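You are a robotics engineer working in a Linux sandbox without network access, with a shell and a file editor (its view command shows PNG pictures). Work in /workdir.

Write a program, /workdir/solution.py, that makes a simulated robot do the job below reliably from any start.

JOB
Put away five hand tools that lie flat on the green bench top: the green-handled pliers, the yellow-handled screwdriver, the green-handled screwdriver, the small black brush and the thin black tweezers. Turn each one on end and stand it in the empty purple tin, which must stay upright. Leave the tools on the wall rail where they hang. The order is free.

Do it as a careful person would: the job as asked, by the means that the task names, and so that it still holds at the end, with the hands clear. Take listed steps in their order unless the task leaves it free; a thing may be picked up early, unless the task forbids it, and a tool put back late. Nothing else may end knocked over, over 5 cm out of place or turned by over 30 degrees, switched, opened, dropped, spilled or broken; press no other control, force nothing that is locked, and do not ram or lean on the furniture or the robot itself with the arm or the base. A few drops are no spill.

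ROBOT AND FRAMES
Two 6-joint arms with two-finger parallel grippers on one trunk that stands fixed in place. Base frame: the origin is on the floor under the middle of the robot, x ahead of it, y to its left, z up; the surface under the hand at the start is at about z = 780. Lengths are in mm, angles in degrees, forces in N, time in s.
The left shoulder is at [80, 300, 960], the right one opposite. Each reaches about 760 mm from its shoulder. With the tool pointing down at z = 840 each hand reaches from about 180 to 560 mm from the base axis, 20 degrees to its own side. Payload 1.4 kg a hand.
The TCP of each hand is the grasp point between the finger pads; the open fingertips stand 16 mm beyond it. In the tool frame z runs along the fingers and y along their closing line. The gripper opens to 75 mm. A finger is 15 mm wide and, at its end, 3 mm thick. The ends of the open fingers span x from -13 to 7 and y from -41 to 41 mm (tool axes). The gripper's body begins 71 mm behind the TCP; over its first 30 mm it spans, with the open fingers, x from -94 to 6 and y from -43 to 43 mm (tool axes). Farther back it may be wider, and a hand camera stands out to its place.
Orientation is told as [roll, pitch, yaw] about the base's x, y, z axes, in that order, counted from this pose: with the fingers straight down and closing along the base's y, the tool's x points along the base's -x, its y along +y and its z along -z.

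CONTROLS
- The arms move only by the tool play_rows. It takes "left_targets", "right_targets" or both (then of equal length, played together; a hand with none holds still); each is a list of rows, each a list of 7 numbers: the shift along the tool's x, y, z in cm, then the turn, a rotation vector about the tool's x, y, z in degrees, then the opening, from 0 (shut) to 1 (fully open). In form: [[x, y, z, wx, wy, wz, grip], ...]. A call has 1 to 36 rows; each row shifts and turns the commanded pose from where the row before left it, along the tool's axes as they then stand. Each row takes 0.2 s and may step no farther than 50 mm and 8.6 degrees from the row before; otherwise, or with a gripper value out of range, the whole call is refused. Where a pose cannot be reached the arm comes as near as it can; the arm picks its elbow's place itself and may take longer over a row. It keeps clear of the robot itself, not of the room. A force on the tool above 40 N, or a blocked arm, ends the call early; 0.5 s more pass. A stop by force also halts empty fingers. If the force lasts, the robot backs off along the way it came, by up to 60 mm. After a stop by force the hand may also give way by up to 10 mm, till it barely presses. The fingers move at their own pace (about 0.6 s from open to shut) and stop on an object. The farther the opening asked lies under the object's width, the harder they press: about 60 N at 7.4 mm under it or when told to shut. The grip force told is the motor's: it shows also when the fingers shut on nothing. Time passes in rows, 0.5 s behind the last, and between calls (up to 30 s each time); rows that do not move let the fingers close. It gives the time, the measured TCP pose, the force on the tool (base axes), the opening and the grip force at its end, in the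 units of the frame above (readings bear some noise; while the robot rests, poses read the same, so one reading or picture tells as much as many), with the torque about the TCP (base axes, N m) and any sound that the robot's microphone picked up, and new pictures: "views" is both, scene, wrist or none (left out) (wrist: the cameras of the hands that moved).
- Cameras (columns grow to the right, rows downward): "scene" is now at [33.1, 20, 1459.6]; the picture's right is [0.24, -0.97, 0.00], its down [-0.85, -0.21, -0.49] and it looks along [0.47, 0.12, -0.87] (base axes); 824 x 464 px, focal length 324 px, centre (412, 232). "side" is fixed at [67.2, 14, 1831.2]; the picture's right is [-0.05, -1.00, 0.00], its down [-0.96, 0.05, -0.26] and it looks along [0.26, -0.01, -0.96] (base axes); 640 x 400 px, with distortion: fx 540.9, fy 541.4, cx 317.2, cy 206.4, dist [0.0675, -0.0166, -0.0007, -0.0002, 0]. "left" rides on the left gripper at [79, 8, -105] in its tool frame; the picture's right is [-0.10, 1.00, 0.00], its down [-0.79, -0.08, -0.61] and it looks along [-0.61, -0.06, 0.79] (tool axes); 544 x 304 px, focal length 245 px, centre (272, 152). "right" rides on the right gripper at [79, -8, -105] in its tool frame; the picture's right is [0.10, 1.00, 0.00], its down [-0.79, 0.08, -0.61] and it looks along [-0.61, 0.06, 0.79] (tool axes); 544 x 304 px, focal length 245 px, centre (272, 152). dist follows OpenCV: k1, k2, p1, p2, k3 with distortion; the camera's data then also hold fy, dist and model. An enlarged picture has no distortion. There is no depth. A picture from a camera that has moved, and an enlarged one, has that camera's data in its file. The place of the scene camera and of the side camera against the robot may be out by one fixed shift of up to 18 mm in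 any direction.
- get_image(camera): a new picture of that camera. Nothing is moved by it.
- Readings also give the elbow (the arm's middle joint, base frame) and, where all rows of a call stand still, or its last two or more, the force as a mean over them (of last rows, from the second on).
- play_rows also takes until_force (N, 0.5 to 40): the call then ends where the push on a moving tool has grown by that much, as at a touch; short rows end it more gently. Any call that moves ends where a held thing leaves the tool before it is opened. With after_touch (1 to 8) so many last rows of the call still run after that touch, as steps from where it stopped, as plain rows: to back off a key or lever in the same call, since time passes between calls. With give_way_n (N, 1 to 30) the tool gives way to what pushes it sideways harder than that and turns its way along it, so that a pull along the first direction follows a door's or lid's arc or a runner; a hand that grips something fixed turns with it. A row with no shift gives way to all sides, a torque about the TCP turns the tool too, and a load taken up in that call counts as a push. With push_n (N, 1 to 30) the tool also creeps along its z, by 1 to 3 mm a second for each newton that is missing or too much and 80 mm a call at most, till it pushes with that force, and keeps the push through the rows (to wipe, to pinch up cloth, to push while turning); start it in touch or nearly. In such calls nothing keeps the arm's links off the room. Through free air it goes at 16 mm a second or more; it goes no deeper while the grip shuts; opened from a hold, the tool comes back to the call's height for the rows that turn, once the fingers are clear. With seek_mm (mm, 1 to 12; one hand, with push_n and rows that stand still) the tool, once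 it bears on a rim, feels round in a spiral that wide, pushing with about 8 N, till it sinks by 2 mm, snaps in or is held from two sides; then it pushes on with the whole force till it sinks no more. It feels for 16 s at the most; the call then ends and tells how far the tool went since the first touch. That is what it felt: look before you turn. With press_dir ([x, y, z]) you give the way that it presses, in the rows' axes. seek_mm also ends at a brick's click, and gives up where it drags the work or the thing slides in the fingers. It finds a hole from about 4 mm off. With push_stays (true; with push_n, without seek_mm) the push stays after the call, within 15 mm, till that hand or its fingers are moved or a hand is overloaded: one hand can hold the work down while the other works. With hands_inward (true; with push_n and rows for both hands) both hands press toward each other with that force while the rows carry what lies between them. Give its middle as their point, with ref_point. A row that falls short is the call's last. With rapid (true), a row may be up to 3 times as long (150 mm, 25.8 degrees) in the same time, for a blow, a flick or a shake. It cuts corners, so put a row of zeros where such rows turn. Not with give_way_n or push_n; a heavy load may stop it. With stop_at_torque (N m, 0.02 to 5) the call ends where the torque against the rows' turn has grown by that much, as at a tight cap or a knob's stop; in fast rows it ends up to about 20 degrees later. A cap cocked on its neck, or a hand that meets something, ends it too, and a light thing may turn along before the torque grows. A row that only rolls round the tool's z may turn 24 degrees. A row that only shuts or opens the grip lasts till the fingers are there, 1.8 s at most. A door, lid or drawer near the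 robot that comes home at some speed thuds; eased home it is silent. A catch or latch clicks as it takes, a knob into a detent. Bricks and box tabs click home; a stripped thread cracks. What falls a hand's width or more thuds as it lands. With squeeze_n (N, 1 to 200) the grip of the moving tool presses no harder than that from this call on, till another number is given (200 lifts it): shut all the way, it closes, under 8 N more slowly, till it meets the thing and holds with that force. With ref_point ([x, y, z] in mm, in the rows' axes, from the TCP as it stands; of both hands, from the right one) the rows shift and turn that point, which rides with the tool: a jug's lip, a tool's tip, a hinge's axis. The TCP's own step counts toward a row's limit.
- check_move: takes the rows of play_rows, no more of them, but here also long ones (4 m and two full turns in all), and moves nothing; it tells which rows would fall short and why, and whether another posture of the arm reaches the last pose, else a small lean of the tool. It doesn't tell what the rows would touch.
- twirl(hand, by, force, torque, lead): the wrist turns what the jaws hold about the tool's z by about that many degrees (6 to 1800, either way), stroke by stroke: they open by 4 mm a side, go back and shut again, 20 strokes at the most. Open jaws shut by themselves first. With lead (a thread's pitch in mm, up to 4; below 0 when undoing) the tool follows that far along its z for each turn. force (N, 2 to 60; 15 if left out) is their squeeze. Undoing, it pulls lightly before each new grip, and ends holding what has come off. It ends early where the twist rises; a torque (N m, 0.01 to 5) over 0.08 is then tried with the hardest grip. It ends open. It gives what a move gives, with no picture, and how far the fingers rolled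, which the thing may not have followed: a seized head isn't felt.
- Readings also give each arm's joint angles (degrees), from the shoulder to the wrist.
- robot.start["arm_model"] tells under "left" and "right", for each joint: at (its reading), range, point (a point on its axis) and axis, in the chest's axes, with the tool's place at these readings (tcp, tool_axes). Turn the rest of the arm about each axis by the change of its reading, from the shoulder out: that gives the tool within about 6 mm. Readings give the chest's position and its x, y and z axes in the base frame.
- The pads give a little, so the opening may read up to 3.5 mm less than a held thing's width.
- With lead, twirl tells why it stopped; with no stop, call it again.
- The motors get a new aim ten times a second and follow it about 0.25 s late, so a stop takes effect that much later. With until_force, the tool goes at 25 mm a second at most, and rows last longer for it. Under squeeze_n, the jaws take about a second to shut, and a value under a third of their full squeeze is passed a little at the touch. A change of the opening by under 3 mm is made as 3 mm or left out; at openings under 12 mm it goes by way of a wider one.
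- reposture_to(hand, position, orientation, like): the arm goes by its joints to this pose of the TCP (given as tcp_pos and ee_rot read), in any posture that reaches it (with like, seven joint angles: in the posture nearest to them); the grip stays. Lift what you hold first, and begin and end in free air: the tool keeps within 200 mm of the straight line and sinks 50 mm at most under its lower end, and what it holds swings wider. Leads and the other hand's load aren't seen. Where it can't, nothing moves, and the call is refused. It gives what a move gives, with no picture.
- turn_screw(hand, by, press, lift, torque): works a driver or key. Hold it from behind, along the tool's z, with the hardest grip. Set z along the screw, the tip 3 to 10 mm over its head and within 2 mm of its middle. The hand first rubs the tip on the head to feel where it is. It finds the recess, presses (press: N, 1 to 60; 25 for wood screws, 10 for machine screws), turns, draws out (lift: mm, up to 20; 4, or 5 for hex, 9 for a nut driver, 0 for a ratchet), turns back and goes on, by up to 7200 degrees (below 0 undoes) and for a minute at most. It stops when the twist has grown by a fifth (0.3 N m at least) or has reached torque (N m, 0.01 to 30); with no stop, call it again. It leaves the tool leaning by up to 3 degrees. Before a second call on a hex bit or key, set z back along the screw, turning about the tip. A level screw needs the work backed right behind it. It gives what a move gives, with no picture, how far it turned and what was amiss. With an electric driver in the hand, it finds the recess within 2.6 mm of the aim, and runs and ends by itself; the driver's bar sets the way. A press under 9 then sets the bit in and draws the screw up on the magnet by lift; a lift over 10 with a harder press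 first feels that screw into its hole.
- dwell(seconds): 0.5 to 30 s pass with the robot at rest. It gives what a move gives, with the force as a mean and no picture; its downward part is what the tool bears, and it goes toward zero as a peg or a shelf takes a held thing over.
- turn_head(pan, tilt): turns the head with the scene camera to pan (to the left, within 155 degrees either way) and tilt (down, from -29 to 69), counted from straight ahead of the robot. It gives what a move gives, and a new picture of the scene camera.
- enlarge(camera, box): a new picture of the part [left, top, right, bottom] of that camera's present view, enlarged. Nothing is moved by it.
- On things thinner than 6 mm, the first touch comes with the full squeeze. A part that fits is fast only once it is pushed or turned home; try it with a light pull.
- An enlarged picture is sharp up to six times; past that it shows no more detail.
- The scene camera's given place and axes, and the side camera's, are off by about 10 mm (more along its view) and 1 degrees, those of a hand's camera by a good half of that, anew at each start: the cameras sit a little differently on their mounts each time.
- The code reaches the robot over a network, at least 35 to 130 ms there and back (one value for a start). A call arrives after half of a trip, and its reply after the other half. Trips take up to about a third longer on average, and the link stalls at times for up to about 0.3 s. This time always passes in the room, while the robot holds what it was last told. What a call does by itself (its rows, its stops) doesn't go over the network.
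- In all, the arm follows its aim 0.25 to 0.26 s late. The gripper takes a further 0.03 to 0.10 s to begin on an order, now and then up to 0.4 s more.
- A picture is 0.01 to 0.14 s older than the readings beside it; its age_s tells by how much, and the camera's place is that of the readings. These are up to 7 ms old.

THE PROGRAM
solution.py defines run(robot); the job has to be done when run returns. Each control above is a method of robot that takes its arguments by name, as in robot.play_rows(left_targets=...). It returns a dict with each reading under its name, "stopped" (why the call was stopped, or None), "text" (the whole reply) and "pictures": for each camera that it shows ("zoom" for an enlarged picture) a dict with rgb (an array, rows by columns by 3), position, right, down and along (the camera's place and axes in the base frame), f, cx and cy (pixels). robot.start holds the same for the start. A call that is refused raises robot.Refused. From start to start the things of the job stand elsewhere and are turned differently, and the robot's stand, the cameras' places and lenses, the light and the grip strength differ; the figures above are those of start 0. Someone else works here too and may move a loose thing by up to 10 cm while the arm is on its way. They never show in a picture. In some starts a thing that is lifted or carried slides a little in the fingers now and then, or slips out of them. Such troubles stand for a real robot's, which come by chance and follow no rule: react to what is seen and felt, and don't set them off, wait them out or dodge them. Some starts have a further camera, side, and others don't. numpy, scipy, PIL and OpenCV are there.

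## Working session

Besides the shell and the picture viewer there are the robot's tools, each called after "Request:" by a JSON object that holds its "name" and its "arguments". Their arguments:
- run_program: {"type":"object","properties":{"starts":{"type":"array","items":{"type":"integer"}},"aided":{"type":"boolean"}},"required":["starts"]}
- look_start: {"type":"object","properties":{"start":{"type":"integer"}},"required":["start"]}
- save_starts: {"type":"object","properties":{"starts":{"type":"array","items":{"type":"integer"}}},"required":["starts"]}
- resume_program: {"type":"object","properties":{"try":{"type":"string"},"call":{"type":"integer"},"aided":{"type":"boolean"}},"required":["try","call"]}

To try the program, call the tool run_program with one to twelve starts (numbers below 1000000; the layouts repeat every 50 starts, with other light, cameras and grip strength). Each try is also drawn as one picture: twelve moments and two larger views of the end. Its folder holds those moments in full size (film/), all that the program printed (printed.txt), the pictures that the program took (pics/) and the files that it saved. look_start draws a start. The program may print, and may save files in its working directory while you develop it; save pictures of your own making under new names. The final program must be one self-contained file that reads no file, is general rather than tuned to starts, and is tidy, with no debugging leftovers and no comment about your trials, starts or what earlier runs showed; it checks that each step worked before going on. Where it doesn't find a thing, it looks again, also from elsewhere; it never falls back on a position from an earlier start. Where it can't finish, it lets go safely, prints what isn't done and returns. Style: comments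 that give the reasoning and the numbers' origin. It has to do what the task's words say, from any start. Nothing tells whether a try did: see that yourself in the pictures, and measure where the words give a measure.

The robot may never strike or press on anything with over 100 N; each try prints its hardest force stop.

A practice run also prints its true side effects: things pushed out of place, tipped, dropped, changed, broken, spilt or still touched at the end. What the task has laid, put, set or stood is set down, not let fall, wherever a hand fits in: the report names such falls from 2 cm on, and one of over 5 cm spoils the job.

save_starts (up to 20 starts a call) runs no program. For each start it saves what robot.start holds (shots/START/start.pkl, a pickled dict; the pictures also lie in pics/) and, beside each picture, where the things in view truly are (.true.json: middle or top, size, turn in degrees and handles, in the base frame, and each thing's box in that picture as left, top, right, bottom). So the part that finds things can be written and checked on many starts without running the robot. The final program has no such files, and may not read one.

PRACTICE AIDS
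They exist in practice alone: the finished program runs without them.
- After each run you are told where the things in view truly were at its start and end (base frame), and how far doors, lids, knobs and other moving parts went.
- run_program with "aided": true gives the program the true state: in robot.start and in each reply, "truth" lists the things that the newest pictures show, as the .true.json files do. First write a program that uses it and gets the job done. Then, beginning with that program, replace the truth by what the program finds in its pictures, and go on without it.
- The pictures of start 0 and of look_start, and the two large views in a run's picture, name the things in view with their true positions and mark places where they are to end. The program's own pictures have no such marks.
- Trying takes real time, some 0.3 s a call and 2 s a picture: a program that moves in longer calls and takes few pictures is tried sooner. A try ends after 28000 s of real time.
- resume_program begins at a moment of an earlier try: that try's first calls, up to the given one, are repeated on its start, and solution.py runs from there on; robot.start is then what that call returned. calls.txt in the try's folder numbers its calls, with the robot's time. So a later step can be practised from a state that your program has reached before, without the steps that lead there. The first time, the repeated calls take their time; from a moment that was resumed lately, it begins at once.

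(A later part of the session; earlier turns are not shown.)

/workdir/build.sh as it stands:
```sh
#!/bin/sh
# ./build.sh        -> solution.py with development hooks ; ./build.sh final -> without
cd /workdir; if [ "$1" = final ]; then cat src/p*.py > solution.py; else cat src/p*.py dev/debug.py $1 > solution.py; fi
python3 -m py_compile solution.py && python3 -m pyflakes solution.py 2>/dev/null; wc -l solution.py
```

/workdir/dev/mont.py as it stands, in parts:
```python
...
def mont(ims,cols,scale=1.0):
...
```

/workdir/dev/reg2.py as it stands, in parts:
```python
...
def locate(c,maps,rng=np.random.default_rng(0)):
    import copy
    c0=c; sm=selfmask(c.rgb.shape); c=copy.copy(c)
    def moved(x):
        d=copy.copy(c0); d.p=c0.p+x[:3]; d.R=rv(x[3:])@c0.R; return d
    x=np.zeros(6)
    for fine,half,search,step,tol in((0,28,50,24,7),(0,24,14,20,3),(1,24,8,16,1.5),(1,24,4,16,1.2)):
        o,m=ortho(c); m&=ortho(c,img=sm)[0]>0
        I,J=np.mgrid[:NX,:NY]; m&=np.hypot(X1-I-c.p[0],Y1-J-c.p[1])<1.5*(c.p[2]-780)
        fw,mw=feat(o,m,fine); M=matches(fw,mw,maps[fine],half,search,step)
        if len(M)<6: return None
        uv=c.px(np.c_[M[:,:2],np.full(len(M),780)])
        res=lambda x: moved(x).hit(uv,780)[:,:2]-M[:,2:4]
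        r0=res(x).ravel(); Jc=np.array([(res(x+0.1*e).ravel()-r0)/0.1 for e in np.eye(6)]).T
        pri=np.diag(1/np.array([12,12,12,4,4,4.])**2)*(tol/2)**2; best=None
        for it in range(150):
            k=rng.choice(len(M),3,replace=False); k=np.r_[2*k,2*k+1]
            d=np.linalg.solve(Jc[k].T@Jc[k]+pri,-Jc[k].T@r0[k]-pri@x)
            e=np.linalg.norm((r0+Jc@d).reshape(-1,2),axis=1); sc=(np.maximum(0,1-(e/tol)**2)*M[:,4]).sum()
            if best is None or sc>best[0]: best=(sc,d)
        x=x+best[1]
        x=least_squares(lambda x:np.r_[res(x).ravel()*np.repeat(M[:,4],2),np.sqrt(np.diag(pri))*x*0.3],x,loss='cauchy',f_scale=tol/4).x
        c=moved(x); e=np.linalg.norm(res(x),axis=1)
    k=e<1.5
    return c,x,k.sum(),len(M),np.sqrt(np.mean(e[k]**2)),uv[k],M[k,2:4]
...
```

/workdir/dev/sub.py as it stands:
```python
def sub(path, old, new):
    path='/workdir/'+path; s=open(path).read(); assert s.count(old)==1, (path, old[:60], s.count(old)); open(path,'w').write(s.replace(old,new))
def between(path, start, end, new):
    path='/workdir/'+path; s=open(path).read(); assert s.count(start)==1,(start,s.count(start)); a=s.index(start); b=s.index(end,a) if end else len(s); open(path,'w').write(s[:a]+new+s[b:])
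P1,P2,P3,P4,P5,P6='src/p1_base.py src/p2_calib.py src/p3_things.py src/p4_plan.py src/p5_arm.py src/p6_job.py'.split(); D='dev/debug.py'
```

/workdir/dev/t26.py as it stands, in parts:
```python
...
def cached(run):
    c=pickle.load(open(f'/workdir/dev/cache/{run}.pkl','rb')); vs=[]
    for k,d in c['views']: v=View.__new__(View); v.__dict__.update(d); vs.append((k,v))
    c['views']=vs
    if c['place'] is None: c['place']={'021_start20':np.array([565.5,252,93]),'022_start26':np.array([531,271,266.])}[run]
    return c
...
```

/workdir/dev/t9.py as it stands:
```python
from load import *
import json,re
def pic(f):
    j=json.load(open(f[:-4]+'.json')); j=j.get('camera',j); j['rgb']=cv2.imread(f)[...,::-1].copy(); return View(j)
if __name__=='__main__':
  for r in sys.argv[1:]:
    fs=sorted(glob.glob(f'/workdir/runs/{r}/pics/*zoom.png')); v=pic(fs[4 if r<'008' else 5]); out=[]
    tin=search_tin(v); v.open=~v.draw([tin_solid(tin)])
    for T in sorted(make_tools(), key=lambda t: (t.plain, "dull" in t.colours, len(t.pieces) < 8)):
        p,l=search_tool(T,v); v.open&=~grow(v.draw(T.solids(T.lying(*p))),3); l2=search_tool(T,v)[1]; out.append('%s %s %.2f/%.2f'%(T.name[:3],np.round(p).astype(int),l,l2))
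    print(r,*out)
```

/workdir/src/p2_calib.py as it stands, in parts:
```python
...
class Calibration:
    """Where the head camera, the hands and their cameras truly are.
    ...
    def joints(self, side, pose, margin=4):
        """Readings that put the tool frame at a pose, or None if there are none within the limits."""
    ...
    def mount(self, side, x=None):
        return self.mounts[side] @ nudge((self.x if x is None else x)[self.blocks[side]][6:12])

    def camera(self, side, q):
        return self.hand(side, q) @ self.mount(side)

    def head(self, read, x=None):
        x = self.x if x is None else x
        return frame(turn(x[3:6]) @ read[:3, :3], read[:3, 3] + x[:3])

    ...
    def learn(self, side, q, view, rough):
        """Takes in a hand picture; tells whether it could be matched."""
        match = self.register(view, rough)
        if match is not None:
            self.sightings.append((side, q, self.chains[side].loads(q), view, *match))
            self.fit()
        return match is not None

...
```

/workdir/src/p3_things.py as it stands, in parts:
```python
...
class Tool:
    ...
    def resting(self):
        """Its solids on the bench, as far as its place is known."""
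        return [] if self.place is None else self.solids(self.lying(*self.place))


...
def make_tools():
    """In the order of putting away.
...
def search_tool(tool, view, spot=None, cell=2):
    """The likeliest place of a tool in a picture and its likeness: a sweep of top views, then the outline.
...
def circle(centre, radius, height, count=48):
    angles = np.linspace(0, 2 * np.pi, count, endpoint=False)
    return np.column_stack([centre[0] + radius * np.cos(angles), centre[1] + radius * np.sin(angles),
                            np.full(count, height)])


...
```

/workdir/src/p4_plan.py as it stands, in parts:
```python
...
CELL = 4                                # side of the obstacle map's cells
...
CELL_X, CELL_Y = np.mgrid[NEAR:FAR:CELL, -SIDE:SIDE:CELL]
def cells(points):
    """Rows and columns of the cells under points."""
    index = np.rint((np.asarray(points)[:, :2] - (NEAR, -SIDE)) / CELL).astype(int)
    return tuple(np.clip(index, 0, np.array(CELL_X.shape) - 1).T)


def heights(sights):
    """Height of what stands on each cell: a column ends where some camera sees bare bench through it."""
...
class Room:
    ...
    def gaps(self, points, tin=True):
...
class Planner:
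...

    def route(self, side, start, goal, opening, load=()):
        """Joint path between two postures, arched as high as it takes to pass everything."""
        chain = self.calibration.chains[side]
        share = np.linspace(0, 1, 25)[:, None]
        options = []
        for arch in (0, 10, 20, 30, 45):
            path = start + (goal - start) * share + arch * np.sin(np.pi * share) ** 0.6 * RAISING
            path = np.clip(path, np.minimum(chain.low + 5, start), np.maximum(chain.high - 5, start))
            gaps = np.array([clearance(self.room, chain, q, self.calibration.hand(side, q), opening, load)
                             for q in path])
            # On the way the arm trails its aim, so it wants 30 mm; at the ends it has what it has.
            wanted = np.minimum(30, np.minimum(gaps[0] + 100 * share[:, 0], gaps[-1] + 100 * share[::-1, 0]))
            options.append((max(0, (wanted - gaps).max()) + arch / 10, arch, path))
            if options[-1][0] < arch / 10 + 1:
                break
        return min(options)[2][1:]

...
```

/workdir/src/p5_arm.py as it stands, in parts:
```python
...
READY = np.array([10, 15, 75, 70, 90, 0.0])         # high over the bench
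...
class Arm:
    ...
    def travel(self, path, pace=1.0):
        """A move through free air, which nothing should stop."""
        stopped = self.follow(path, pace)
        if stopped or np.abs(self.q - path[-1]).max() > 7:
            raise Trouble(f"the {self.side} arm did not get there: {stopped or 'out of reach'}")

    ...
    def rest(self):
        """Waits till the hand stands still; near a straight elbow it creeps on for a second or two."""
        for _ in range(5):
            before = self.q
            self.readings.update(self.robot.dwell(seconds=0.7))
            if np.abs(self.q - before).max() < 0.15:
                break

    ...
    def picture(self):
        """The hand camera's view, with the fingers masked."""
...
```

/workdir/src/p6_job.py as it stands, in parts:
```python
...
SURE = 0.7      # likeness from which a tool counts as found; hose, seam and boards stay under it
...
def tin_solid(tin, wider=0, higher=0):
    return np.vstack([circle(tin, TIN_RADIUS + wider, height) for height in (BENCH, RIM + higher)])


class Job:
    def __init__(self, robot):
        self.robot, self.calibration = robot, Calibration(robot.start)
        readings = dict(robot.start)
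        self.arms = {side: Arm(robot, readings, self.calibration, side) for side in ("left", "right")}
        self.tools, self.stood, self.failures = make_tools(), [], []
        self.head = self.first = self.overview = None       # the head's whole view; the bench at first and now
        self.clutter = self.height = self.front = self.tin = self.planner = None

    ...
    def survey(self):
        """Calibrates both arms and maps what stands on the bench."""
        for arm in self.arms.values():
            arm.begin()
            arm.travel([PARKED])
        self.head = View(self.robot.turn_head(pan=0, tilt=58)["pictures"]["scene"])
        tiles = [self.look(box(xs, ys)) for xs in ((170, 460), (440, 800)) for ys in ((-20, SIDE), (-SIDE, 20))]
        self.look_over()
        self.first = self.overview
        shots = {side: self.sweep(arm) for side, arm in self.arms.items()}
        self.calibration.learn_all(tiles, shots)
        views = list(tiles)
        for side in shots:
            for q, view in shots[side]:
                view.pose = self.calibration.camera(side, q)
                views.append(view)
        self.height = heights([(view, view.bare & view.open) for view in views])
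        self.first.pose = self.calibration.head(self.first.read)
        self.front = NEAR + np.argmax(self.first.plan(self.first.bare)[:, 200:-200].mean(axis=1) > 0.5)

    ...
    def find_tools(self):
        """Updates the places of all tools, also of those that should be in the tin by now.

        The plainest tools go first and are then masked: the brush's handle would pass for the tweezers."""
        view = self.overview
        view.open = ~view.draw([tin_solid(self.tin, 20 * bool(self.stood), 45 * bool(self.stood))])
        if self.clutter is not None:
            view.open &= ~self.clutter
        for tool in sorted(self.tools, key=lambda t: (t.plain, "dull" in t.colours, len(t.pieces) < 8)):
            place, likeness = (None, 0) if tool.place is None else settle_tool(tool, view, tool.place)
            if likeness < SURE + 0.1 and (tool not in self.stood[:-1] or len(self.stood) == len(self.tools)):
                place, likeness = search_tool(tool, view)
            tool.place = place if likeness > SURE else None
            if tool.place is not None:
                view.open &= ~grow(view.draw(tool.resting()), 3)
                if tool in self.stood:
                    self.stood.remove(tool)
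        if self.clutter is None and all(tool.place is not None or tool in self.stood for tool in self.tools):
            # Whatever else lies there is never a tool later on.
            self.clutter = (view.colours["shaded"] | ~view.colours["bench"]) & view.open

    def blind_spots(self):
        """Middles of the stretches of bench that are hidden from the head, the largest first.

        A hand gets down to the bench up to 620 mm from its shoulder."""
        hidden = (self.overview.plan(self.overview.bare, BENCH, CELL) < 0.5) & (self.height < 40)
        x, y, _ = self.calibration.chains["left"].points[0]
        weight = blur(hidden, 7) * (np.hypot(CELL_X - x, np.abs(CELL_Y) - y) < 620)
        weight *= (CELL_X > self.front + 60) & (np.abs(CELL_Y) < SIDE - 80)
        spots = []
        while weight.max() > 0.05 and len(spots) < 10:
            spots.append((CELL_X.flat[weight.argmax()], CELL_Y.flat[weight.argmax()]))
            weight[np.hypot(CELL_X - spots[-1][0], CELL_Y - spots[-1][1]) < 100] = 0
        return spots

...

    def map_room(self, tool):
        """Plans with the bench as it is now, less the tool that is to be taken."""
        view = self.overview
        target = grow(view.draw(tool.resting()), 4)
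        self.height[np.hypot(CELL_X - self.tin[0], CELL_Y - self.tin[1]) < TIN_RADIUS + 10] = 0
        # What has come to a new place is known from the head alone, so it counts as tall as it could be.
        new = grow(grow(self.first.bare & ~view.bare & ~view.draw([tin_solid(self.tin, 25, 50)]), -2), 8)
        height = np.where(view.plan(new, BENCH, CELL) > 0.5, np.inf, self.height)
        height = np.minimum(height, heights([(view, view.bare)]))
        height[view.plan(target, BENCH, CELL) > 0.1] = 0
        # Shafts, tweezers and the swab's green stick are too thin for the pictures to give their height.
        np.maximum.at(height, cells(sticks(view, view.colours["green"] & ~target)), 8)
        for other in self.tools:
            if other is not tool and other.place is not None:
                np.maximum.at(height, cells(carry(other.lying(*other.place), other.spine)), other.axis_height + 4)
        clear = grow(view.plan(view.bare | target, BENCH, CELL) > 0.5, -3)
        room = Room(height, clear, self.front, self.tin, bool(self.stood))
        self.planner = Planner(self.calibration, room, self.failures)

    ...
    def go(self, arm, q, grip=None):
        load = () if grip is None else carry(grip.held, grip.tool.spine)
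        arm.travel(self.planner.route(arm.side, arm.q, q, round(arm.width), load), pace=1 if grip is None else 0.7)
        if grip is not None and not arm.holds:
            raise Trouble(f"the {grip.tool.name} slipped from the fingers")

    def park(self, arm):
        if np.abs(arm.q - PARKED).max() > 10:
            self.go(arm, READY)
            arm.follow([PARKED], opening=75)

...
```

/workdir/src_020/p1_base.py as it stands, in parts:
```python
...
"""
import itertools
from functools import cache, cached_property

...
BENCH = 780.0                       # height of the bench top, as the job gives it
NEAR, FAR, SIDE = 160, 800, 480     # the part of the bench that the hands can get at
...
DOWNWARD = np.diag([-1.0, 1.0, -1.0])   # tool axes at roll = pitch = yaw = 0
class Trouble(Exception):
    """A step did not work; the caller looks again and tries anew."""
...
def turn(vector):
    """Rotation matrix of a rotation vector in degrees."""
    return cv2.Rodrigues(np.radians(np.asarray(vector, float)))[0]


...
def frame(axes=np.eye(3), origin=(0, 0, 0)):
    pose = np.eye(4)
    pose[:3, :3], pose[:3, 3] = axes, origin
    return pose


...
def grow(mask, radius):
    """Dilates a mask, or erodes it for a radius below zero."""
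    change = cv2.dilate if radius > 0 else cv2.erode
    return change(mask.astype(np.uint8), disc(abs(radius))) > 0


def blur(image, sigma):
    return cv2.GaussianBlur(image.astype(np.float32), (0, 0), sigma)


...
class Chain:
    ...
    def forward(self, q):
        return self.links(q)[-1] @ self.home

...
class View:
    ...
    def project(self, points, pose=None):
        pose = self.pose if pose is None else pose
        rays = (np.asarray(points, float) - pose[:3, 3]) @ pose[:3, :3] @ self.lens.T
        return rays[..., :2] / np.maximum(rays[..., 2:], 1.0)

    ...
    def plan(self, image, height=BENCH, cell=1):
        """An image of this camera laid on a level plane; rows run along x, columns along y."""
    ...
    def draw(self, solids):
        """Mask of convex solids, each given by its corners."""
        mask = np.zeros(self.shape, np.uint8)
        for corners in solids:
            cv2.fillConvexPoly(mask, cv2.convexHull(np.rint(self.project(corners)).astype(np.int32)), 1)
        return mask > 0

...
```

View /workdir/v/a.png

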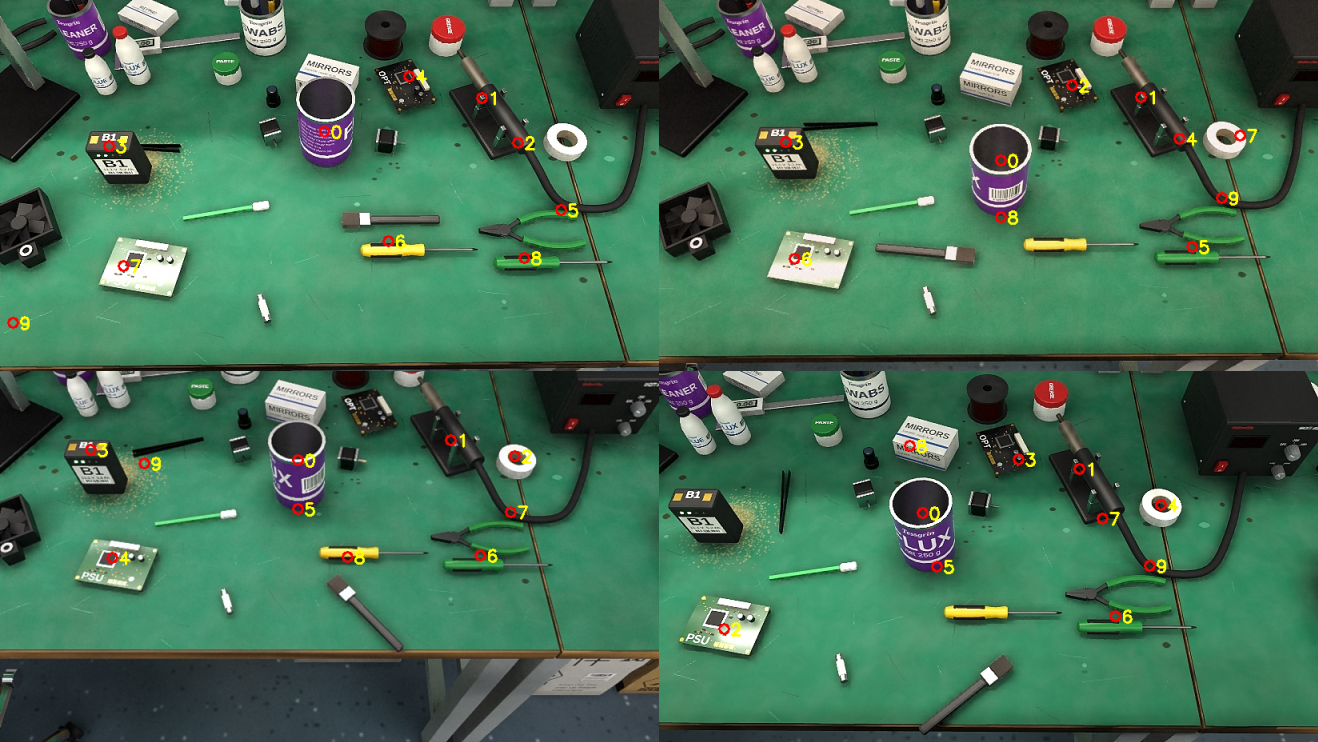

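```bash
cd /workdir/dev && python3 - <<'EOF'
from sub import *
sub(P4, '''    def route(self, side, start, goal, opening, load=()):''', '''    def viewpoints(self, side, spot):
        """Three hand poses whose cameras look on a spot steeply, past what stands near it, and from well apart."""
        ground, options = circle(spot, 40, BENCH, 8), []
        for x, y, azimuth in itertools.product(range(-40, 41, 20), range(-40, 41, 20), range(-150, 151, 30)):
            axes = turn((x, y, 0)) @ turn(Z * azimuth) @ DOWNWARD
            hand = frame(axes, (*spot, BENCH) - axes @ (-25, 0, 200))     # amid what the fingers leave of the picture
            cost = self.cost(side, hand, 75)
            if cost < 1:
                eye = (hand @ self.calibration.mount(side))[:3, 3]
                rays = np.vstack([ground + share * (eye - ground) for share in np.arange(0.15, 0.45, 0.03)])
                hidden = (self.room.gaps(rays) < 0).reshape(-1, len(ground)).any(axis=0).mean()
                options.append((cost + 4 * hidden + np.linalg.norm(eye[:2] - spot) / 100, eye, hand))
        chosen = []
        for _, eye, hand in sorted(options, key=lambda option: option[0]):
            if len(chosen) < 3 and all(np.linalg.norm(eye - other) > 80 for other, _ in chosen):
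                chosen.append((eye, hand))
        return [hand for _, hand in chosen]

    def route(self, side, start, goal, opening, load=()):''')
between(P6, '''    def blind_spots(self):''', '''    def map_room(self, tool):''', '''    def search_free(self, tool, view, spot=None):
        """Searches a picture, leaving out the tin and the tools whose places are known."""
        view = copy.copy(view)
        known = [solid for other in self.tools for solid in other.resting()]
        view.open = view.open & ~grow(view.draw(known + [tin_solid(self.tin)]), 3)
        return search_tool(tool, view, spot)

    def hiding_places(self, tool):
        """Where to look for a tool: the survey's best guesses, then the largest stretches hidden from the head."""
        weight = blur(self.overview.plan(self.overview.bare, BENCH, CELL) < 0.5, 7)
        for view in (self.overview, *self.hand_views):
            place, likeness = self.search_free(tool, view)
            if likeness > SURE - 0.15:
                np.maximum.at(weight, cells([place]), 1 + likeness)
        # A hand gets down to the bench up to 640 mm from its shoulder.
        x, y, _ = self.calibration.chains["left"].points[0]
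        weight[(np.hypot(CELL_X - x, np.abs(CELL_Y) - y) > 640) | (np.abs(CELL_Y) > SIDE - 60)] = 0
        weight[CELL_X < self.front + 30] = 0
        spots = []
        while weight.max() > 0.1 and len(spots) < 12:
            spots.append((CELL_X.flat[weight.argmax()], CELL_Y.flat[weight.argmax()]))
            weight[np.hypot(CELL_X - spots[-1][0], CELL_Y - spots[-1][1]) < 90] = 0
        return spots

    def peer(self, tool, spot):
        """The likeliest places of a tool in hand pictures of a spot, which also trim the map there."""
        arm, found = self.arms["left" if spot[1] > 0 else "right"], []
        try:
            arm.travel([READY])
            for hand in self.planner.viewpoints(arm.side, spot):
                self.go(arm, arm.joints(hand))
                arm.rest()
                view = arm.picture()
                if self.calibration.learn(arm.side, arm.q, view, rough=False):
                    view.pose = self.calibration.camera(arm.side, arm.q)
                    self.height = np.minimum(self.height, heights([(view, view.bare & view.open)]))
                found.append(self.search_free(tool, view, spot))
        finally:
            self.park(arm)
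        return found

    def find_from_hands(self, tool):
        """The head cannot see behind tall things.  One picture may take a hose for the tool, so two must agree."""
        self.map_room(tool)
        for spot in self.hiding_places(tool):
            found = []
            for _ in range(2):
                found = sorted(found + self.peer(tool, spot), key=lambda f: -f[1])
                for (a, one), (b, other) in itertools.combinations(found, 2):
                    if (one + other) / 2 > SURE and np.hypot(*(a - b)[:2]) < 12:
                        tool.place = a
                        return
                if not found or found[0][1] < SURE - 0.1:
                    break
                spot = found[0][0][:2]
        raise Trouble(f"the {tool.name} cannot be found")

''')
between(P6, '''        views = list(tiles)
''', '''        self.first.pose = ''', '''        for side in shots:
            for q, view in shots[side]:
                view.pose = self.calibration.camera(side, q)
                self.hand_views.append(view)
        self.height = heights([(view, view.bare & view.open) for view in tiles + self.hand_views])
''')
sub(P6, "        self.tools, self.stood, self.failures = make_tools(), [], []\n", "        self.tools, self.stood, self.failures, self.hand_views = make_tools(), [], [], []\n")
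sub(P1, "import itertools\n", "import copy\nimport itertools\n")
EOF
cat > t29.py <<'EOF'
from t26 import *
ims=[]
for run in sys.argv[1:]:
    c=cached(run); n=int(run.split('start')[-1])%50; start=pickle.load(open(f'/workdir/shots/{n}/start.pkl','rb'))
    j=Job.__new__(Job); j.calibration=cal=Calibration(start); j.tools,j.stood,j.failures=make_tools(),[],[]
    for side in ('left','right'): ch=cal.chains[side]; cal.mounts[side]=np.linalg.inv(ch.forward(ch.zero))@pic(f'/workdir/runs/{run}/pics/000_{side}.png').read
    j.overview=j.first=c['views'][0][1]; j.hand_views=[v for _,v in c['views'][1:]]; j.height=c['height']; j.front=c['front']; j.tin=c['tin']; j.map_room(j.tools[1]); S=j.hiding_places(j.tools[1])
    im=j.overview.rgb[...,::-1].copy(); out=[]
    for k,s in enumerate(S):
        u=j.overview.project(np.array([*s,BENCH])).astype(int); cv2.circle(im,tuple(u),6,(0,0,255),2); cv2.putText(im,str(k),tuple(u+8),0,0.7,(0,255,255),2)
        side='left' if s[1]>0 else 'right'; t=time.time()
        out.append('(%d,%d)'%s+' '.join(str(np.round((h@cal.mount(side))[:3,3]-(*s,BENCH)).astype(int)) for h in j.planner.viewpoints(side,s))+' %.1fs'%(time.time()-t))
    print(run,*out,sep='\n   '); ims.append(im)
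cv2.imwrite('/workdir/v/a.png',mont(ims,2,0.8))
EOF
python3 t29.py 022_start26 021_start20 017_start7 022_start27
```

```text
022_start26
   (532,272)[-48  86 307] [-51 -25 317] [ -50 -132  289] 0.1s
   (648,-104)[-116   -4  302] [-112  105  285] [-151  -87  272] 0.1s
   (692,-240)[-151  -87  272] [-198   -1  255] [-203  105  229] 0.1s
   (628,-16)[-116   -4  302] [-116 -111  281] [-174 -196  189] 0.1s
   (392,420)[-25  51 317] [-101   -5  306] [-146   94  271] 0.1s
   (580,-280)[-52  25 318] [-147  -95  272] [-112  105  285] 0.1s
   (536,-16)[  -8 -116  301] [ -95 -162  263] [-163  -17  278] 0.1s
   (336,240)[ 45  15 319] [  8 104 305] [-86  59 305] 0.1s
   (232,420)[-104    8  305] [-104  -96  289] 0.1s
   (696,340)[-262   59  178] [-153 -126  254] [-198    1  255] 0.1s
   (624,420)[-100 -113  285] [-104 -200  231] [-142 -251  144] 0.1s
   (520,-380)[-101    5  307] [-101  113  286] [-187   41  260] 0.1s
021_start20
   (568,256)[-52 -24 315] [-49  86 305] [-150  -11  283] 0.1s
   (648,-80)[-116 -112  281] [-163  -18  279] [ -42 -187  261] 0.1s
   (620,20)[-245    8  206] [-114  110  278] [-161   17  276] 0.1s
   (500,-8)[ -8  -7 323] [  59 -186  258] [  -8 -117  301] 0.1s
   (600,-256)[-53  25 318] [-50 -86 308] [-147  -94  272] 0.1s
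   (508,324)[-52 -24 315] [-146   93  269] [ -13 -167  273] 0.1s
   (332,256)[ -7   6 320] [  7 104 303] [-97 104 287] 0.1s
   (384,420)[  58 -129  287] [  -7 -201  249] [-111 -104  282] 0.1s
   (696,372)[-161 -257  101] [-235  -96  195] [-197    1  252] 0.0s
   (544,-360)[-101    5  307] [-51 133 290] [-147  -94  272] 0.1s
   (236,-420)[  8   7 323] [-104   -8  306] [-104   97  290] 0.1s
   (644,-172)[-50 -86 308] [-116   -4  302] [-112  104  285] 0.1s
017_start7
   (652,264)[-53 -25 317] [-50  86 307] [-111 -103  284] 0.1s
   (548,-280)[-52  24 319] [-51 133 291] [ -97 -105  290] 0.1s
   (644,44)[-115  112  279] [-42 186 260] [-126  -64  290] 0.1s
   (600,364)[-53 -25 317] [ -51 -133  289] [-190  103  239] 0.1s
   (688,-208)[-116   -4  302] [-151  -87  273] [-187  194  180] 0.1s
   (552,40)[-116    5  301] [-97 103 289] [-190  103  239] 0.1s
   (688,-420)[-104  201  232] [-187  194  180] [-198  101  235] 0.1s
   (424,304)[  8  -7 322] [-45  93 305] [-93 -45 305] 0.1s
   (628,-324)[-151   11  286] [-52  24 319] [-101  113  286] 0.1s
   (440,-236)[-52  24 319] [ 46 -16 320] [-49 -87 308] 0.1s
   (436,-36)[ -8  -6 324] [-49 -87 308] [-163  -17  279] 0.1s
   (624,-44)[-116   -4  302] [-151  -87  273] [-199   -1  255] 0.1s
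022_start27
   (536,316)[-51 -24 318] [-150  -10  286] [-112 -105  284] 0.1s
   (688,-420)[-51 133 290] [-104  200  232] [-187  193  180] 0.1s
   (516,100)[-15 -66 316] [ 45 123 295] [-48  87 307] 0.1s
   (664,104)[-116  110  280] [-117    3  301] [-173  196  189] 0.1s
   (600,-400)[-199   -1  255] [-101    5  307] [-101  114  286] 0.1s
   (504,420)[-238   -1  218] [-132   50  290] [ -50 -132  290] 0.1s
   (592,-156)[-49 -86 308] [ -42 -187  261] [-112  104  285] 0.1s
   (640,-32)[-116   -4  302] [-116 -112  281] [-194  -55  253] 0.1s
   (328,352)[ -8   6 323] [  8 105 305] [ 87  48 307] 0.1s
   (228,420)[-105    8  305] [-105  -96  290] 0.1s
   (532,-268)[-52  25 318] [-151   11  286] [-101  114  286] 0.1s
   (428,80)[-51 -24 318] [-48  87 307] [-87 161 266] 0.1s
```

View /workdir/v/a.png

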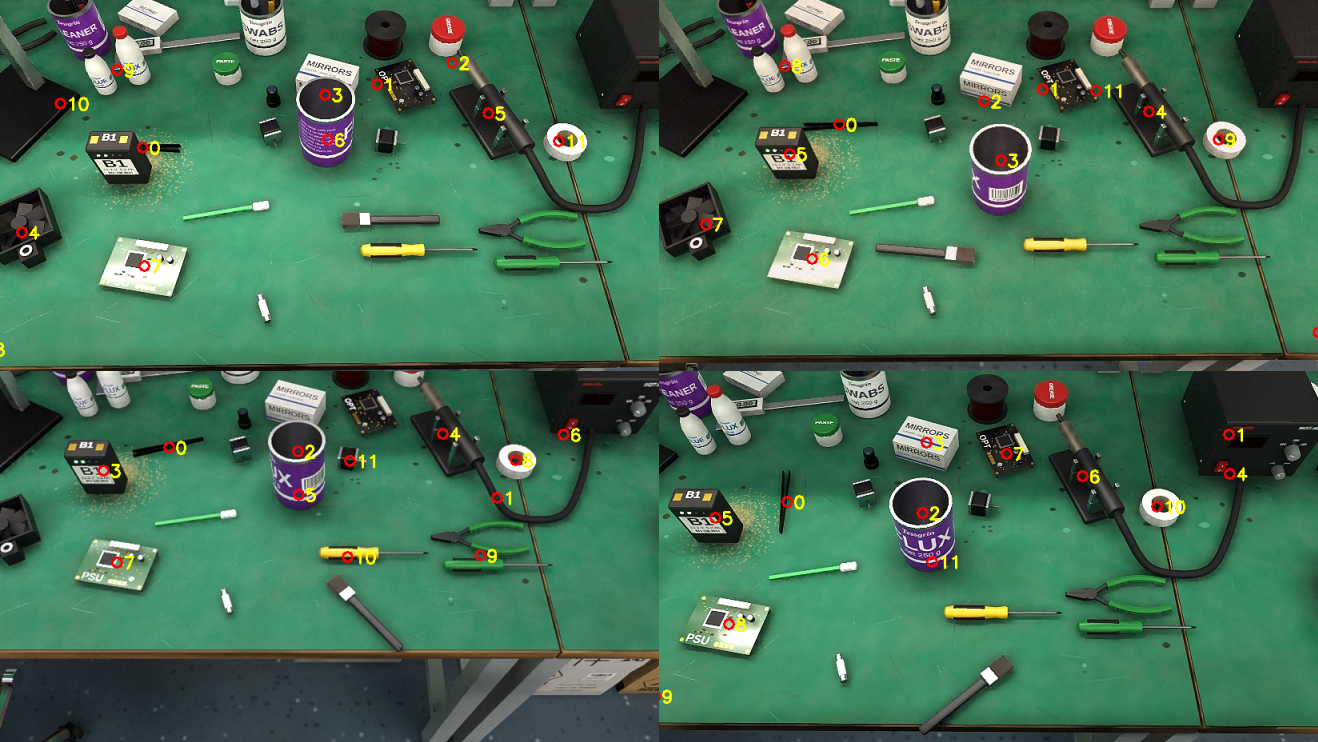

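```bash
cd /workdir/dev && python3 - <<'EOF'
from sub import *
sub(P4, "itertools.product(range(-40, 41, 20), range(-40, 41, 20), range(-150, 151, 30)):", "itertools.product(range(-40, 41, 10), range(-40, 41, 10), range(-150, 151, 30)):")
EOF
cat > t30.py <<'EOF'
from t26 import *
for run in sys.argv[1:]:
    c=cached(run); v=c['views'][0][1]; v.open=~v.draw([tin_solid(c['tin'])]); out=[]; tools=make_tools(); res={}
    for T in sorted(tools,key=lambda t:(t.plain,"dull" in t.colours,len(t.pieces)<8)):
        p,l=search_tool(T,v); T.place=p; res[T]=l
        if l>0.7: v.open&=~grow(v.draw(T.resting()),3)
    for T in tools: out.append('%.2f/%.2f'%(res[T],search_tool(T,v)[1]))
    print(run,*out,flush=True)
EOF
A=$(ls cache | sed 's/.pkl//'); L1=$(echo "$A" | awk 'NR%2' | tr '\n' ' '); L2=$(echo "$A" | awk 'NR%2==0' | tr '\n' ' '); (OMP_NUM_THREADS=1 timeout 570 python3 t30.py $L1 > /tmp/o1.txt & OMP_NUM_THREADS=1 timeout 570 python3 t30.py $L2 > /tmp/o2.txt; wait); cat /tmp/o1.txt /tmp/o2.txt | python3 -c "
import sys,numpy as np
R=[l.split() for l in sys.stdin]
for k,n in enumerate('pliers tweezers brush green yellow'.split()):
    a=np.array([[float(x) for x in r[k+1].split('/')] for r in R]); print(n,len(a),'true low',np.sort(a[:,0])[:6],'false high',np.sort(a[:,1])[::-1][:6])"
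```

```text
pliers 48 true low [0.91 0.91 0.92 0.92 0.92 0.93] false high [0.37 0.37 0.37 0.37 0.37 0.36]
tweezers 48 true low [0.56 0.6  0.81 0.84 0.88 0.9 ] false high [0.7  0.68 0.68 0.67 0.67 0.65]
brush 48 true low [0.74 0.77 0.77 0.8  0.81 0.84] false high [0.6  0.59 0.59 0.58 0.57 0.57]
green 48 true low [0.9  0.93 0.93 0.94 0.94 0.94] false high [0.57 0.56 0.55 0.54 0.54 0.53]
yellow 48 true low [0.86 0.87 0.93 0.94 0.95 0.96] false high [0.38 0.24 0.23 0.23 0.22 0.22]
```

```bash
cd /workdir/dev && python3 - <<'EOF'
from sub import *
sub(P6, '''            tool.place = place if likeness > SURE else None
''', '''            tool.place = place if likeness > SURE + 0.07 * tool.plain else None     # any shadow is a black line
''')
EOF
cd .. && ./build.sh && python3 dev/lint.py | head -5; cat dev/brief.sh
```

```text
1767 solution.py
unused global _lower
unused global _pk
unused local _settled firm
unused local _settled reach
unused local _exam r
#!/bin/sh
# usage: brief.sh 010  -> unusual lines of the logs
for d in /workdir/runs/$1_start*; do echo "== $(basename $d)"; awk '
/TROUBLE|STOP|TEXT ./ {print substr($0,1,230); next}
/ take| fetch| lay| landed| pinched/ {print; next}
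/sight/ {l=$NF; if (l<0.75) print; next}
/creep/ {for(i=1;i<=NF;i++) if($i=="short") s=$(i+1); if (s>4.5||s<-4.5) print; next}
/examined/ {print substr($0,1,90); next}
/lowered/ {print substr($0,1,90); next}
' $d/log.txt; done
```

Request:
{"name": "run_program", "arguments": {"starts": [26,76,126,70]}}

```text
start 26: the program ran to its end; ended at 437 s after 242 calls; force stops 0; side effects: none; picture: runs/024_start26/film.png
truly, at the start (base frame, mm): flat pliers middle [392.0, -287.0, 785.0], turned -180.0 degrees; tool tin middle [531.0, 3.0, 837.0], turned 18.0 degrees; anti-static brush middle [398.0, -89.0, 786.0], turned 90.0 degrees; cross-head screwdriver middle [350.0, -124.0, 789.0], turned -180.0 degrees; cross-head screwdriver middle [330.0, -304.0, 789.0], turned -180.0 degrees; tweezers middle [526.0, 291.0, 784.0], turned -93.0 degrees; flat pliers moving half middle [363.0, -298.0, 785.0], turned to 0.0 degrees (shut 0.0, open 25.0); splicer battery middle [480.0, 300.0, 826.0], turned -90.0 degrees; supply board middle [330.0, 250.0, 789.0], turned -100.0 degrees; cooling fan module middle [380.0, 425.0, 794.0], turned -150.0 degrees; hot air hose middle [472.0, -410.0, 795.0]; cooling fan rotor middle [390.0, 430.0, 796.0], turned to -0.0 degrees (shut 0.0, open 360.0); tweezers sprung leg middle [532.0, 291.0, 784.0], turned to -0.0 degrees (shut 0.0, open 4.0); label tape middle [530.0, -370.0, 789.0], turned 180.0 degrees; hot air wand middle [585.0, -252.0, 834.0], turned 20.0 degrees; foam swab middle [414.0, 148.0, 784.0], turned -80.0 degrees
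truly, at the end (base frame, mm): flat pliers middle [547.0, 9.0, 853.0], turned 137.0 degrees; tool tin middle [531.0, 3.0, 837.0], turned 18.0 degrees; anti-static brush middle [531.0, 7.0, 854.0], turned -147.0 degrees; cross-head screwdriver middle [533.0, -10.0, 861.0], turned 128.0 degrees; cross-head screwdriver middle [518.0, 14.0, 858.0], turned 152.0 degrees; tweezers middle [535.0, 4.0, 840.0], turned -38.0 degrees; microscope power key middle [550.0, 541.0, 1009.0], slid to -0.0 (shut 0.0, open 3.0); spare driver chuck middle [261.0, -595.0, 808.0], turned to -0.0 degrees (shut 0.0, open 360.0); spare driver trigger middle [335.0, -646.0, 808.0], slid to -0.0 (shut 0.0, open 6.0); spare cordless driver middle [348.0, -656.0, 808.0], turned 177.0 degrees; spare driver direction slider middle [395.0, -571.0, 808.0], slid to 0.0 (shut 0.0, open 14.0); black test probe middle [280.0, 554.0, 785.0], turned -90.0 degrees; red test probe middle [250.0, 554.0, 785.0], turned -90.0 degrees; open splicer chassis middle [420.0, 710.0, 813.0], turned -82.0 degrees; cooling fan rotor middle [390.0, 430.0, 796.0], turned to -0.0 degrees (shut 0.0, open 360.0); cooling fan module middle [380.0, 425.0, 794.0], turned -150.0 degrees
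truly, parts that move: flat pliers moving half turns from 0 (shut) to 25 (open) degrees: 0 at the start, 0 to 0.7 on the way, 0.6 at the end; cooling fan rotor turns from 0 (shut) to 360 (open) degrees: -0 at the start, -0 to -0 on the way, -0 at the end; tweezers sprung leg turns from 0 (shut) to 4 (open) degrees: -0 at the start, -0 to 4.3 on the way, 0.4 at the end; hot air station power switch turns from -7 (shut) to 7 (open) degrees: -7 at the start, -7 to -7 on the way, -7 at the end; hot air station heat dial turns from 0 (shut) to 120 (open) degrees: 0 at the start, 0 to 0 on the way, 0 at the end; microscope power key slides from 0 (shut) to 3 (open) mm: -0 at the start, -0 to -0 on the way, -0 at the end; spare driver chuck turns from 0 (shut) to 360 (open) degrees: -0 at the start, -0 to -0 on the way, -0 at the end; spare driver trigger slides from 0 (shut) to 6 (open) mm: -0 at the start, -0 to -0 on the way, -0 at the end
pliR ok tweL ok bruR ok greR ok yelR ok | t 437 calls 242 cpu 64

start 76: the program ran to its end; ended at 440 s after 241 calls; force stops 0; side effects: none; picture: runs/024_start76/film.png
truly, at the start (base frame, mm): flat pliers middle [392.0, -287.0, 785.0], turned -180.0 degrees; tool tin middle [531.0, 3.0, 837.0], turned 18.0 degrees; anti-static brush middle [398.0, -89.0, 786.0], turned 90.0 degrees; cross-head screwdriver middle [350.0, -124.0, 789.0], turned -180.0 degrees; cross-head screwdriver middle [330.0, -304.0, 789.0], turned -180.0 degrees; tweezers middle [526.0, 291.0, 784.0], turned -93.0 degrees; splicer battery middle [480.0, 300.0, 826.0], turned -90.0 degrees; flat pliers moving half middle [363.0, -298.0, 785.0], turned to 0.0 degrees (shut 0.0, open 25.0); supply board middle [330.0, 250.0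, 789.0], turned -100.0 degrees; hot air hose middle [472.0, -410.0, 795.0]; cooling fan module middle [380.0, 425.0, 794.0], turned -150.0 degrees; cooling fan rotor middle [390.0, 430.0, 796.0], turned to -0.0 degrees (shut 0.0, open 360.0); tweezers sprung leg middle [532.0, 291.0, 784.0], turned to -0.0 degrees (shut 0.0, open 4.0); label tape middle [530.0, -370.0, 789.0], turned 180.0 degrees; hot air wand middle [585.0, -252.0, 834.0], turned 20.0 degrees; foam swab middle [414.0, 148.0, 784.0], turned -80.0 degrees
truly, at the end (base frame, mm): flat pliers middle [507.0, 49.0, 854.0], turned 151.0 degrees; tool tin middle [489.0, 38.0, 837.0], turned 20.0 degrees; anti-static brush middle [488.0, 47.0, 852.0], turned -119.0 degrees; cross-head screwdriver middle [490.0, 32.0, 859.0], turned 152.0 degrees; cross-head screwdriver middle [473.0, 44.0, 857.0], turned 145.0 degrees; tweezers middle [499.0, 38.0, 839.0], turned -71.0 degrees; spare driver chuck middle [261.0, -595.0, 808.0], turned to -0.0 degrees (shut 0.0, open 360.0); microscope power key middle [550.0, 541.0, 1009.0], slid to -0.0 (shut 0.0, open 3.0); spare driver trigger middle [335.0, -646.0, 808.0], slid to -0.0 (shut 0.0, open 6.0); spare cordless driver middle [348.0, -656.0, 808.0], turned 177.0 degrees; spare driver direction slider middle [395.0, -571.0, 808.0], slid to 0.0 (shut 0.0, open 14.0); chassis board screw middle [379.0, 644.0, 822.0], slid to 0.0 (shut 0.0, open 5.0); black test probe middle [280.0, 554.0, 785.0], turned -90.0 degrees; red test probe middle [250.0, 554.0, 785.0], turned -90.0 degrees; open splicer chassis middle [420.0, 710.0, 813.0], turned -82.0 degrees; chassis board screw middle [478.0, 658.0, 817.0], slid to 5.0 (shut 0.0, open 5.0)
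truly, parts that move: flat pliers moving half turns from 0 (shut) to 25 (open) degrees: 0 at the start, 0 to 0 on the way, 0 at the end; cooling fan rotor turns from 0 (shut) to 360 (open) degrees: -0 at the start, -0 to -0 on the way, -0 at the end; tweezers sprung leg turns from 0 (shut) to 4 (open) degrees: -0 at the start, -0 to 4.3 on the way, -0 at the end; hot air station power switch turns from -7 (shut) to 7 (open) degrees: -7 at the start, -7 to -7 on the way, -7 at the end; spare driver direction slider slides from 0 (shut) to 14 (open) mm: 0 at the start, 0 to 0 on the way, 0 at the end; chassis board screw slides from 0 (shut) to 5 (open) mm: 0 at the start, 0 to 5 on the way, 5 at the end; spare driver trigger slides from 0 (shut) to 6 (open) mm: -0 at the start, -0 to -0 on the way, -0 at the end; microscope power key slides from 0 (shut) to 3 (open) mm: -0 at the start, -0 to -0 on the way, -0 at the end
pliR ok tweL ok bruR ok greR ok yelR ok | t 440 calls 241 cpu 66

start 126: the program ran to its end; ended at 444 s after 245 calls; force stops 0; side effects: none; picture: runs/024_start126/film.png
truly, at the start (base frame, mm): flat pliers middle [392.0, -287.0, 785.0], turned -180.0 degrees; tool tin middle [531.0, 3.0, 837.0], turned 18.0 degrees; anti-static brush middle [398.0, -89.0, 786.0], turned 90.0 degrees; cross-head screwdriver middle [350.0, -124.0, 789.0], turned -180.0 degrees; cross-head screwdriver middle [330.0, -304.0, 789.0], turned -180.0 degrees; tweezers middle [526.0, 291.0, 784.0], turned -93.0 degrees; flat pliers moving half middle [363.0, -298.0, 785.0], turned to 0.0 degrees (shut 0.0, open 25.0); splicer battery middle [480.0, 300.0, 826.0], turned -90.0 degrees; supply board middle [330.0, 250.0, 789.0],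 turned -100.0 degrees; hot air hose middle [472.0, -410.0, 795.0]; cooling fan module middle [380.0, 425.0, 794.0], turned -150.0 degrees; cooling fan rotor middle [390.0, 430.0, 796.0], turned to -0.0 degrees (shut 0.0, open 360.0); tweezers sprung leg middle [532.0, 291.0, 784.0], turned to -0.0 degrees (shut 0.0, open 4.0); label tape middle [530.0, -370.0, 789.0], turned 180.0 degrees; hot air wand middle [585.0, -252.0, 834.0], turned 20.0 degrees; foam swab middle [414.0, 148.0, 784.0], turned -80.0 degrees
truly, at the end (base frame, mm): flat pliers middle [546.0, 12.0, 854.0], turned 146.0 degrees; tool tin middle [531.0, 3.0, 837.0], turned 18.0 degrees; anti-static brush middle [528.0, 13.0, 852.0], turned -124.0 degrees; cross-head screwdriver middle [533.0, -2.0, 858.0], turned 122.0 degrees; cross-head screwdriver middle [513.0, 10.0, 858.0], turned 144.0 degrees; tweezers middle [542.0, 5.0, 840.0], turned -64.0 degrees; spare driver chuck middle [261.0, -595.0, 808.0], turned to -0.0 degrees (shut 0.0, open 360.0); microscope power key middle [550.0, 541.0, 1009.0], slid to -0.0 (shut 0.0, open 3.0); spare driver trigger middle [335.0, -646.0, 808.0], slid to -0.0 (shut 0.0, open 6.0); spare cordless driver middle [348.0, -656.0, 808.0], turned 177.0 degrees; spare driver direction slider middle [395.0, -571.0, 808.0], slid to 0.0 (shut 0.0, open 14.0); black test probe middle [280.0, 554.0, 785.0], turned -90.0 degrees; red test probe middle [250.0, 554.0, 785.0], turned -90.0 degrees; open splicer chassis middle [420.0, 710.0, 813.0], turned -82.0 degrees; cooling fan rotor middle [390.0, 430.0, 796.0], turned to -0.0 degrees (shut 0.0, open 360.0); cooling fan module middle [380.0, 425.0, 794.0], turned -150.0 degrees
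truly, parts that move: flat pliers moving half turns from 0 (shut) to 25 (open) degrees: 0 at the start, 0 to 0 on the way, 0 at the end; cooling fan rotor turns from 0 (shut) to 360 (open) degrees: -0 at the start, -0 to -0 on the way, -0 at the end; tweezers sprung leg turns from 0 (shut) to 4 (open) degrees: -0 at the start, -0 to 4.3 on the way, 1.5 at the end; hot air station power switch turns from -7 (shut) to 7 (open) degrees: -7 at the start, -7 to -7 on the way, -7 at the end; hot air station heat dial turns from 0 (shut) to 120 (open) degrees: 0 at the start, 0 to 0 on the way, 0 at the end; spare driver chuck turns from 0 (shut) to 360 (open) degrees: -0 at the start, -0 to -0 on the way, -0 at the end; microscope power key slides from 0 (shut) to 3 (open) mm: -0 at the start, -0 to -0 on the way, -0 at the end; spare driver trigger slides from 0 (shut) to 6 (open) mm: -0 at the start, -0 to -0 on the way, -0 at the end
pliR ok tweL ok bruR ok greR ok yelR ok | t 444 calls 245 cpu 67

start 70: the program ran to its end; ended at 474 s after 271 calls; force stops 0; side effects: none; picture: runs/024_start70/film.png
truly, at the start (base frame, mm): flat pliers middle [392.0, -287.0, 785.0], turned -180.0 degrees; tool tin middle [440.0, -10.0, 837.0], turned 158.0 degrees; anti-static brush middle [341.0, 95.0, 786.0], turned -96.0 degrees; cross-head screwdriver middle [350.0, -124.0, 789.0], turned -180.0 degrees; cross-head screwdriver middle [330.0, -304.0, 789.0], turned -180.0 degrees; tweezers middle [568.0, 246.0, 784.0], turned 93.0 degrees; flat pliers moving half middle [363.0, -298.0, 785.0], turned to 0.0 degrees (shut 0.0, open 25.0); splicer battery middle [480.0, 300.0, 826.0], turned -90.0 degrees; supply board middle [330.0, 250.0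, 789.0], turned -100.0 degrees; cooling fan module middle [380.0, 425.0, 794.0], turned -150.0 degrees; cooling fan rotor middle [390.0, 430.0, 796.0], turned to -0.0 degrees (shut 0.0, open 360.0); hot air hose middle [472.0, -410.0, 795.0]; label tape middle [530.0, -370.0, 789.0], turned 180.0 degrees; hot air wand middle [585.0, -252.0, 834.0], turned 20.0 degrees; foam swab middle [414.0, 148.0, 784.0], turned -80.0 degrees; tweezers sprung leg middle [562.0, 246.0, 784.0], turned to -0.0 degrees (shut 0.0, open 4.0)
truly, at the end (base frame, mm): flat pliers middle [456.0, -2.0, 853.0], turned 142.0 degrees; tool tin middle [440.0, -10.0, 837.0], turned 157.0 degrees; anti-static brush middle [449.0, -15.0, 853.0], turned 126.0 degrees; cross-head screwdriver middle [440.0, -5.0, 859.0], turned 171.0 degrees; cross-head screwdriver middle [423.0, 0.0, 858.0], turned 134.0 degrees; tweezers middle [454.0, -21.0, 843.0], turned 122.0 degrees; microscope power key middle [550.0, 541.0, 1009.0], slid to -0.0 (shut 0.0, open 3.0); spare driver chuck middle [261.0, -595.0, 808.0], turned to -0.0 degrees (shut 0.0, open 360.0); black test probe middle [280.0, 554.0, 785.0], turned -90.0 degrees; red test probe middle [250.0, 554.0, 785.0], turned -90.0 degrees; spare driver trigger middle [335.0, -646.0, 808.0], slid to -0.0 (shut 0.0, open 6.0); spare cordless driver middle [348.0, -656.0, 808.0], turned 177.0 degrees; spare driver direction slider middle [395.0, -571.0, 808.0], slid to 0.0 (shut 0.0, open 14.0); cooling fan rotor middle [390.0, 430.0, 796.0], turned to -0.0 degrees (shut 0.0, open 360.0); open splicer chassis middle [420.0, 710.0, 813.0], turned -82.0 degrees; cooling fan module middle [380.0, 425.0, 794.0], turned -150.0 degrees
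truly, parts that move: flat pliers moving half turns from 0 (shut) to 25 (open) degrees: 0 at the start, 0 to 0.3 on the way, 0.3 at the end; cooling fan rotor turns from 0 (shut) to 360 (open) degrees: -0 at the start, -0 to -0 on the way, -0 at the end; tweezers sprung leg turns from 0 (shut) to 4 (open) degrees: -0 at the start, -0 to 4.2 on the way, -0 at the end; hot air station power switch turns from -7 (shut) to 7 (open) degrees: -7 at the start, -7 to -7 on the way, -7 at the end; spare driver direction slider slides from 0 (shut) to 14 (open) mm: 0 at the start, 0 to 0 on the way, 0 at the end; hot air station heat dial turns from 0 (shut) to 120 (open) degrees: 0 at the start, 0 to 0 on the way, 0 at the end; spare driver chuck turns from 0 (shut) to 360 (open) degrees: -0 at the start, -0 to -0 on the way, -0 at the end; spare driver trigger slides from 0 (shut) to 6 (open) mm: -0 at the start, -0 to -0 on the way, -0 at the end
pliR ok tweL ok bruL ok greR ok yelR lay yelR ok | t 474 calls 271 cpu 66
```

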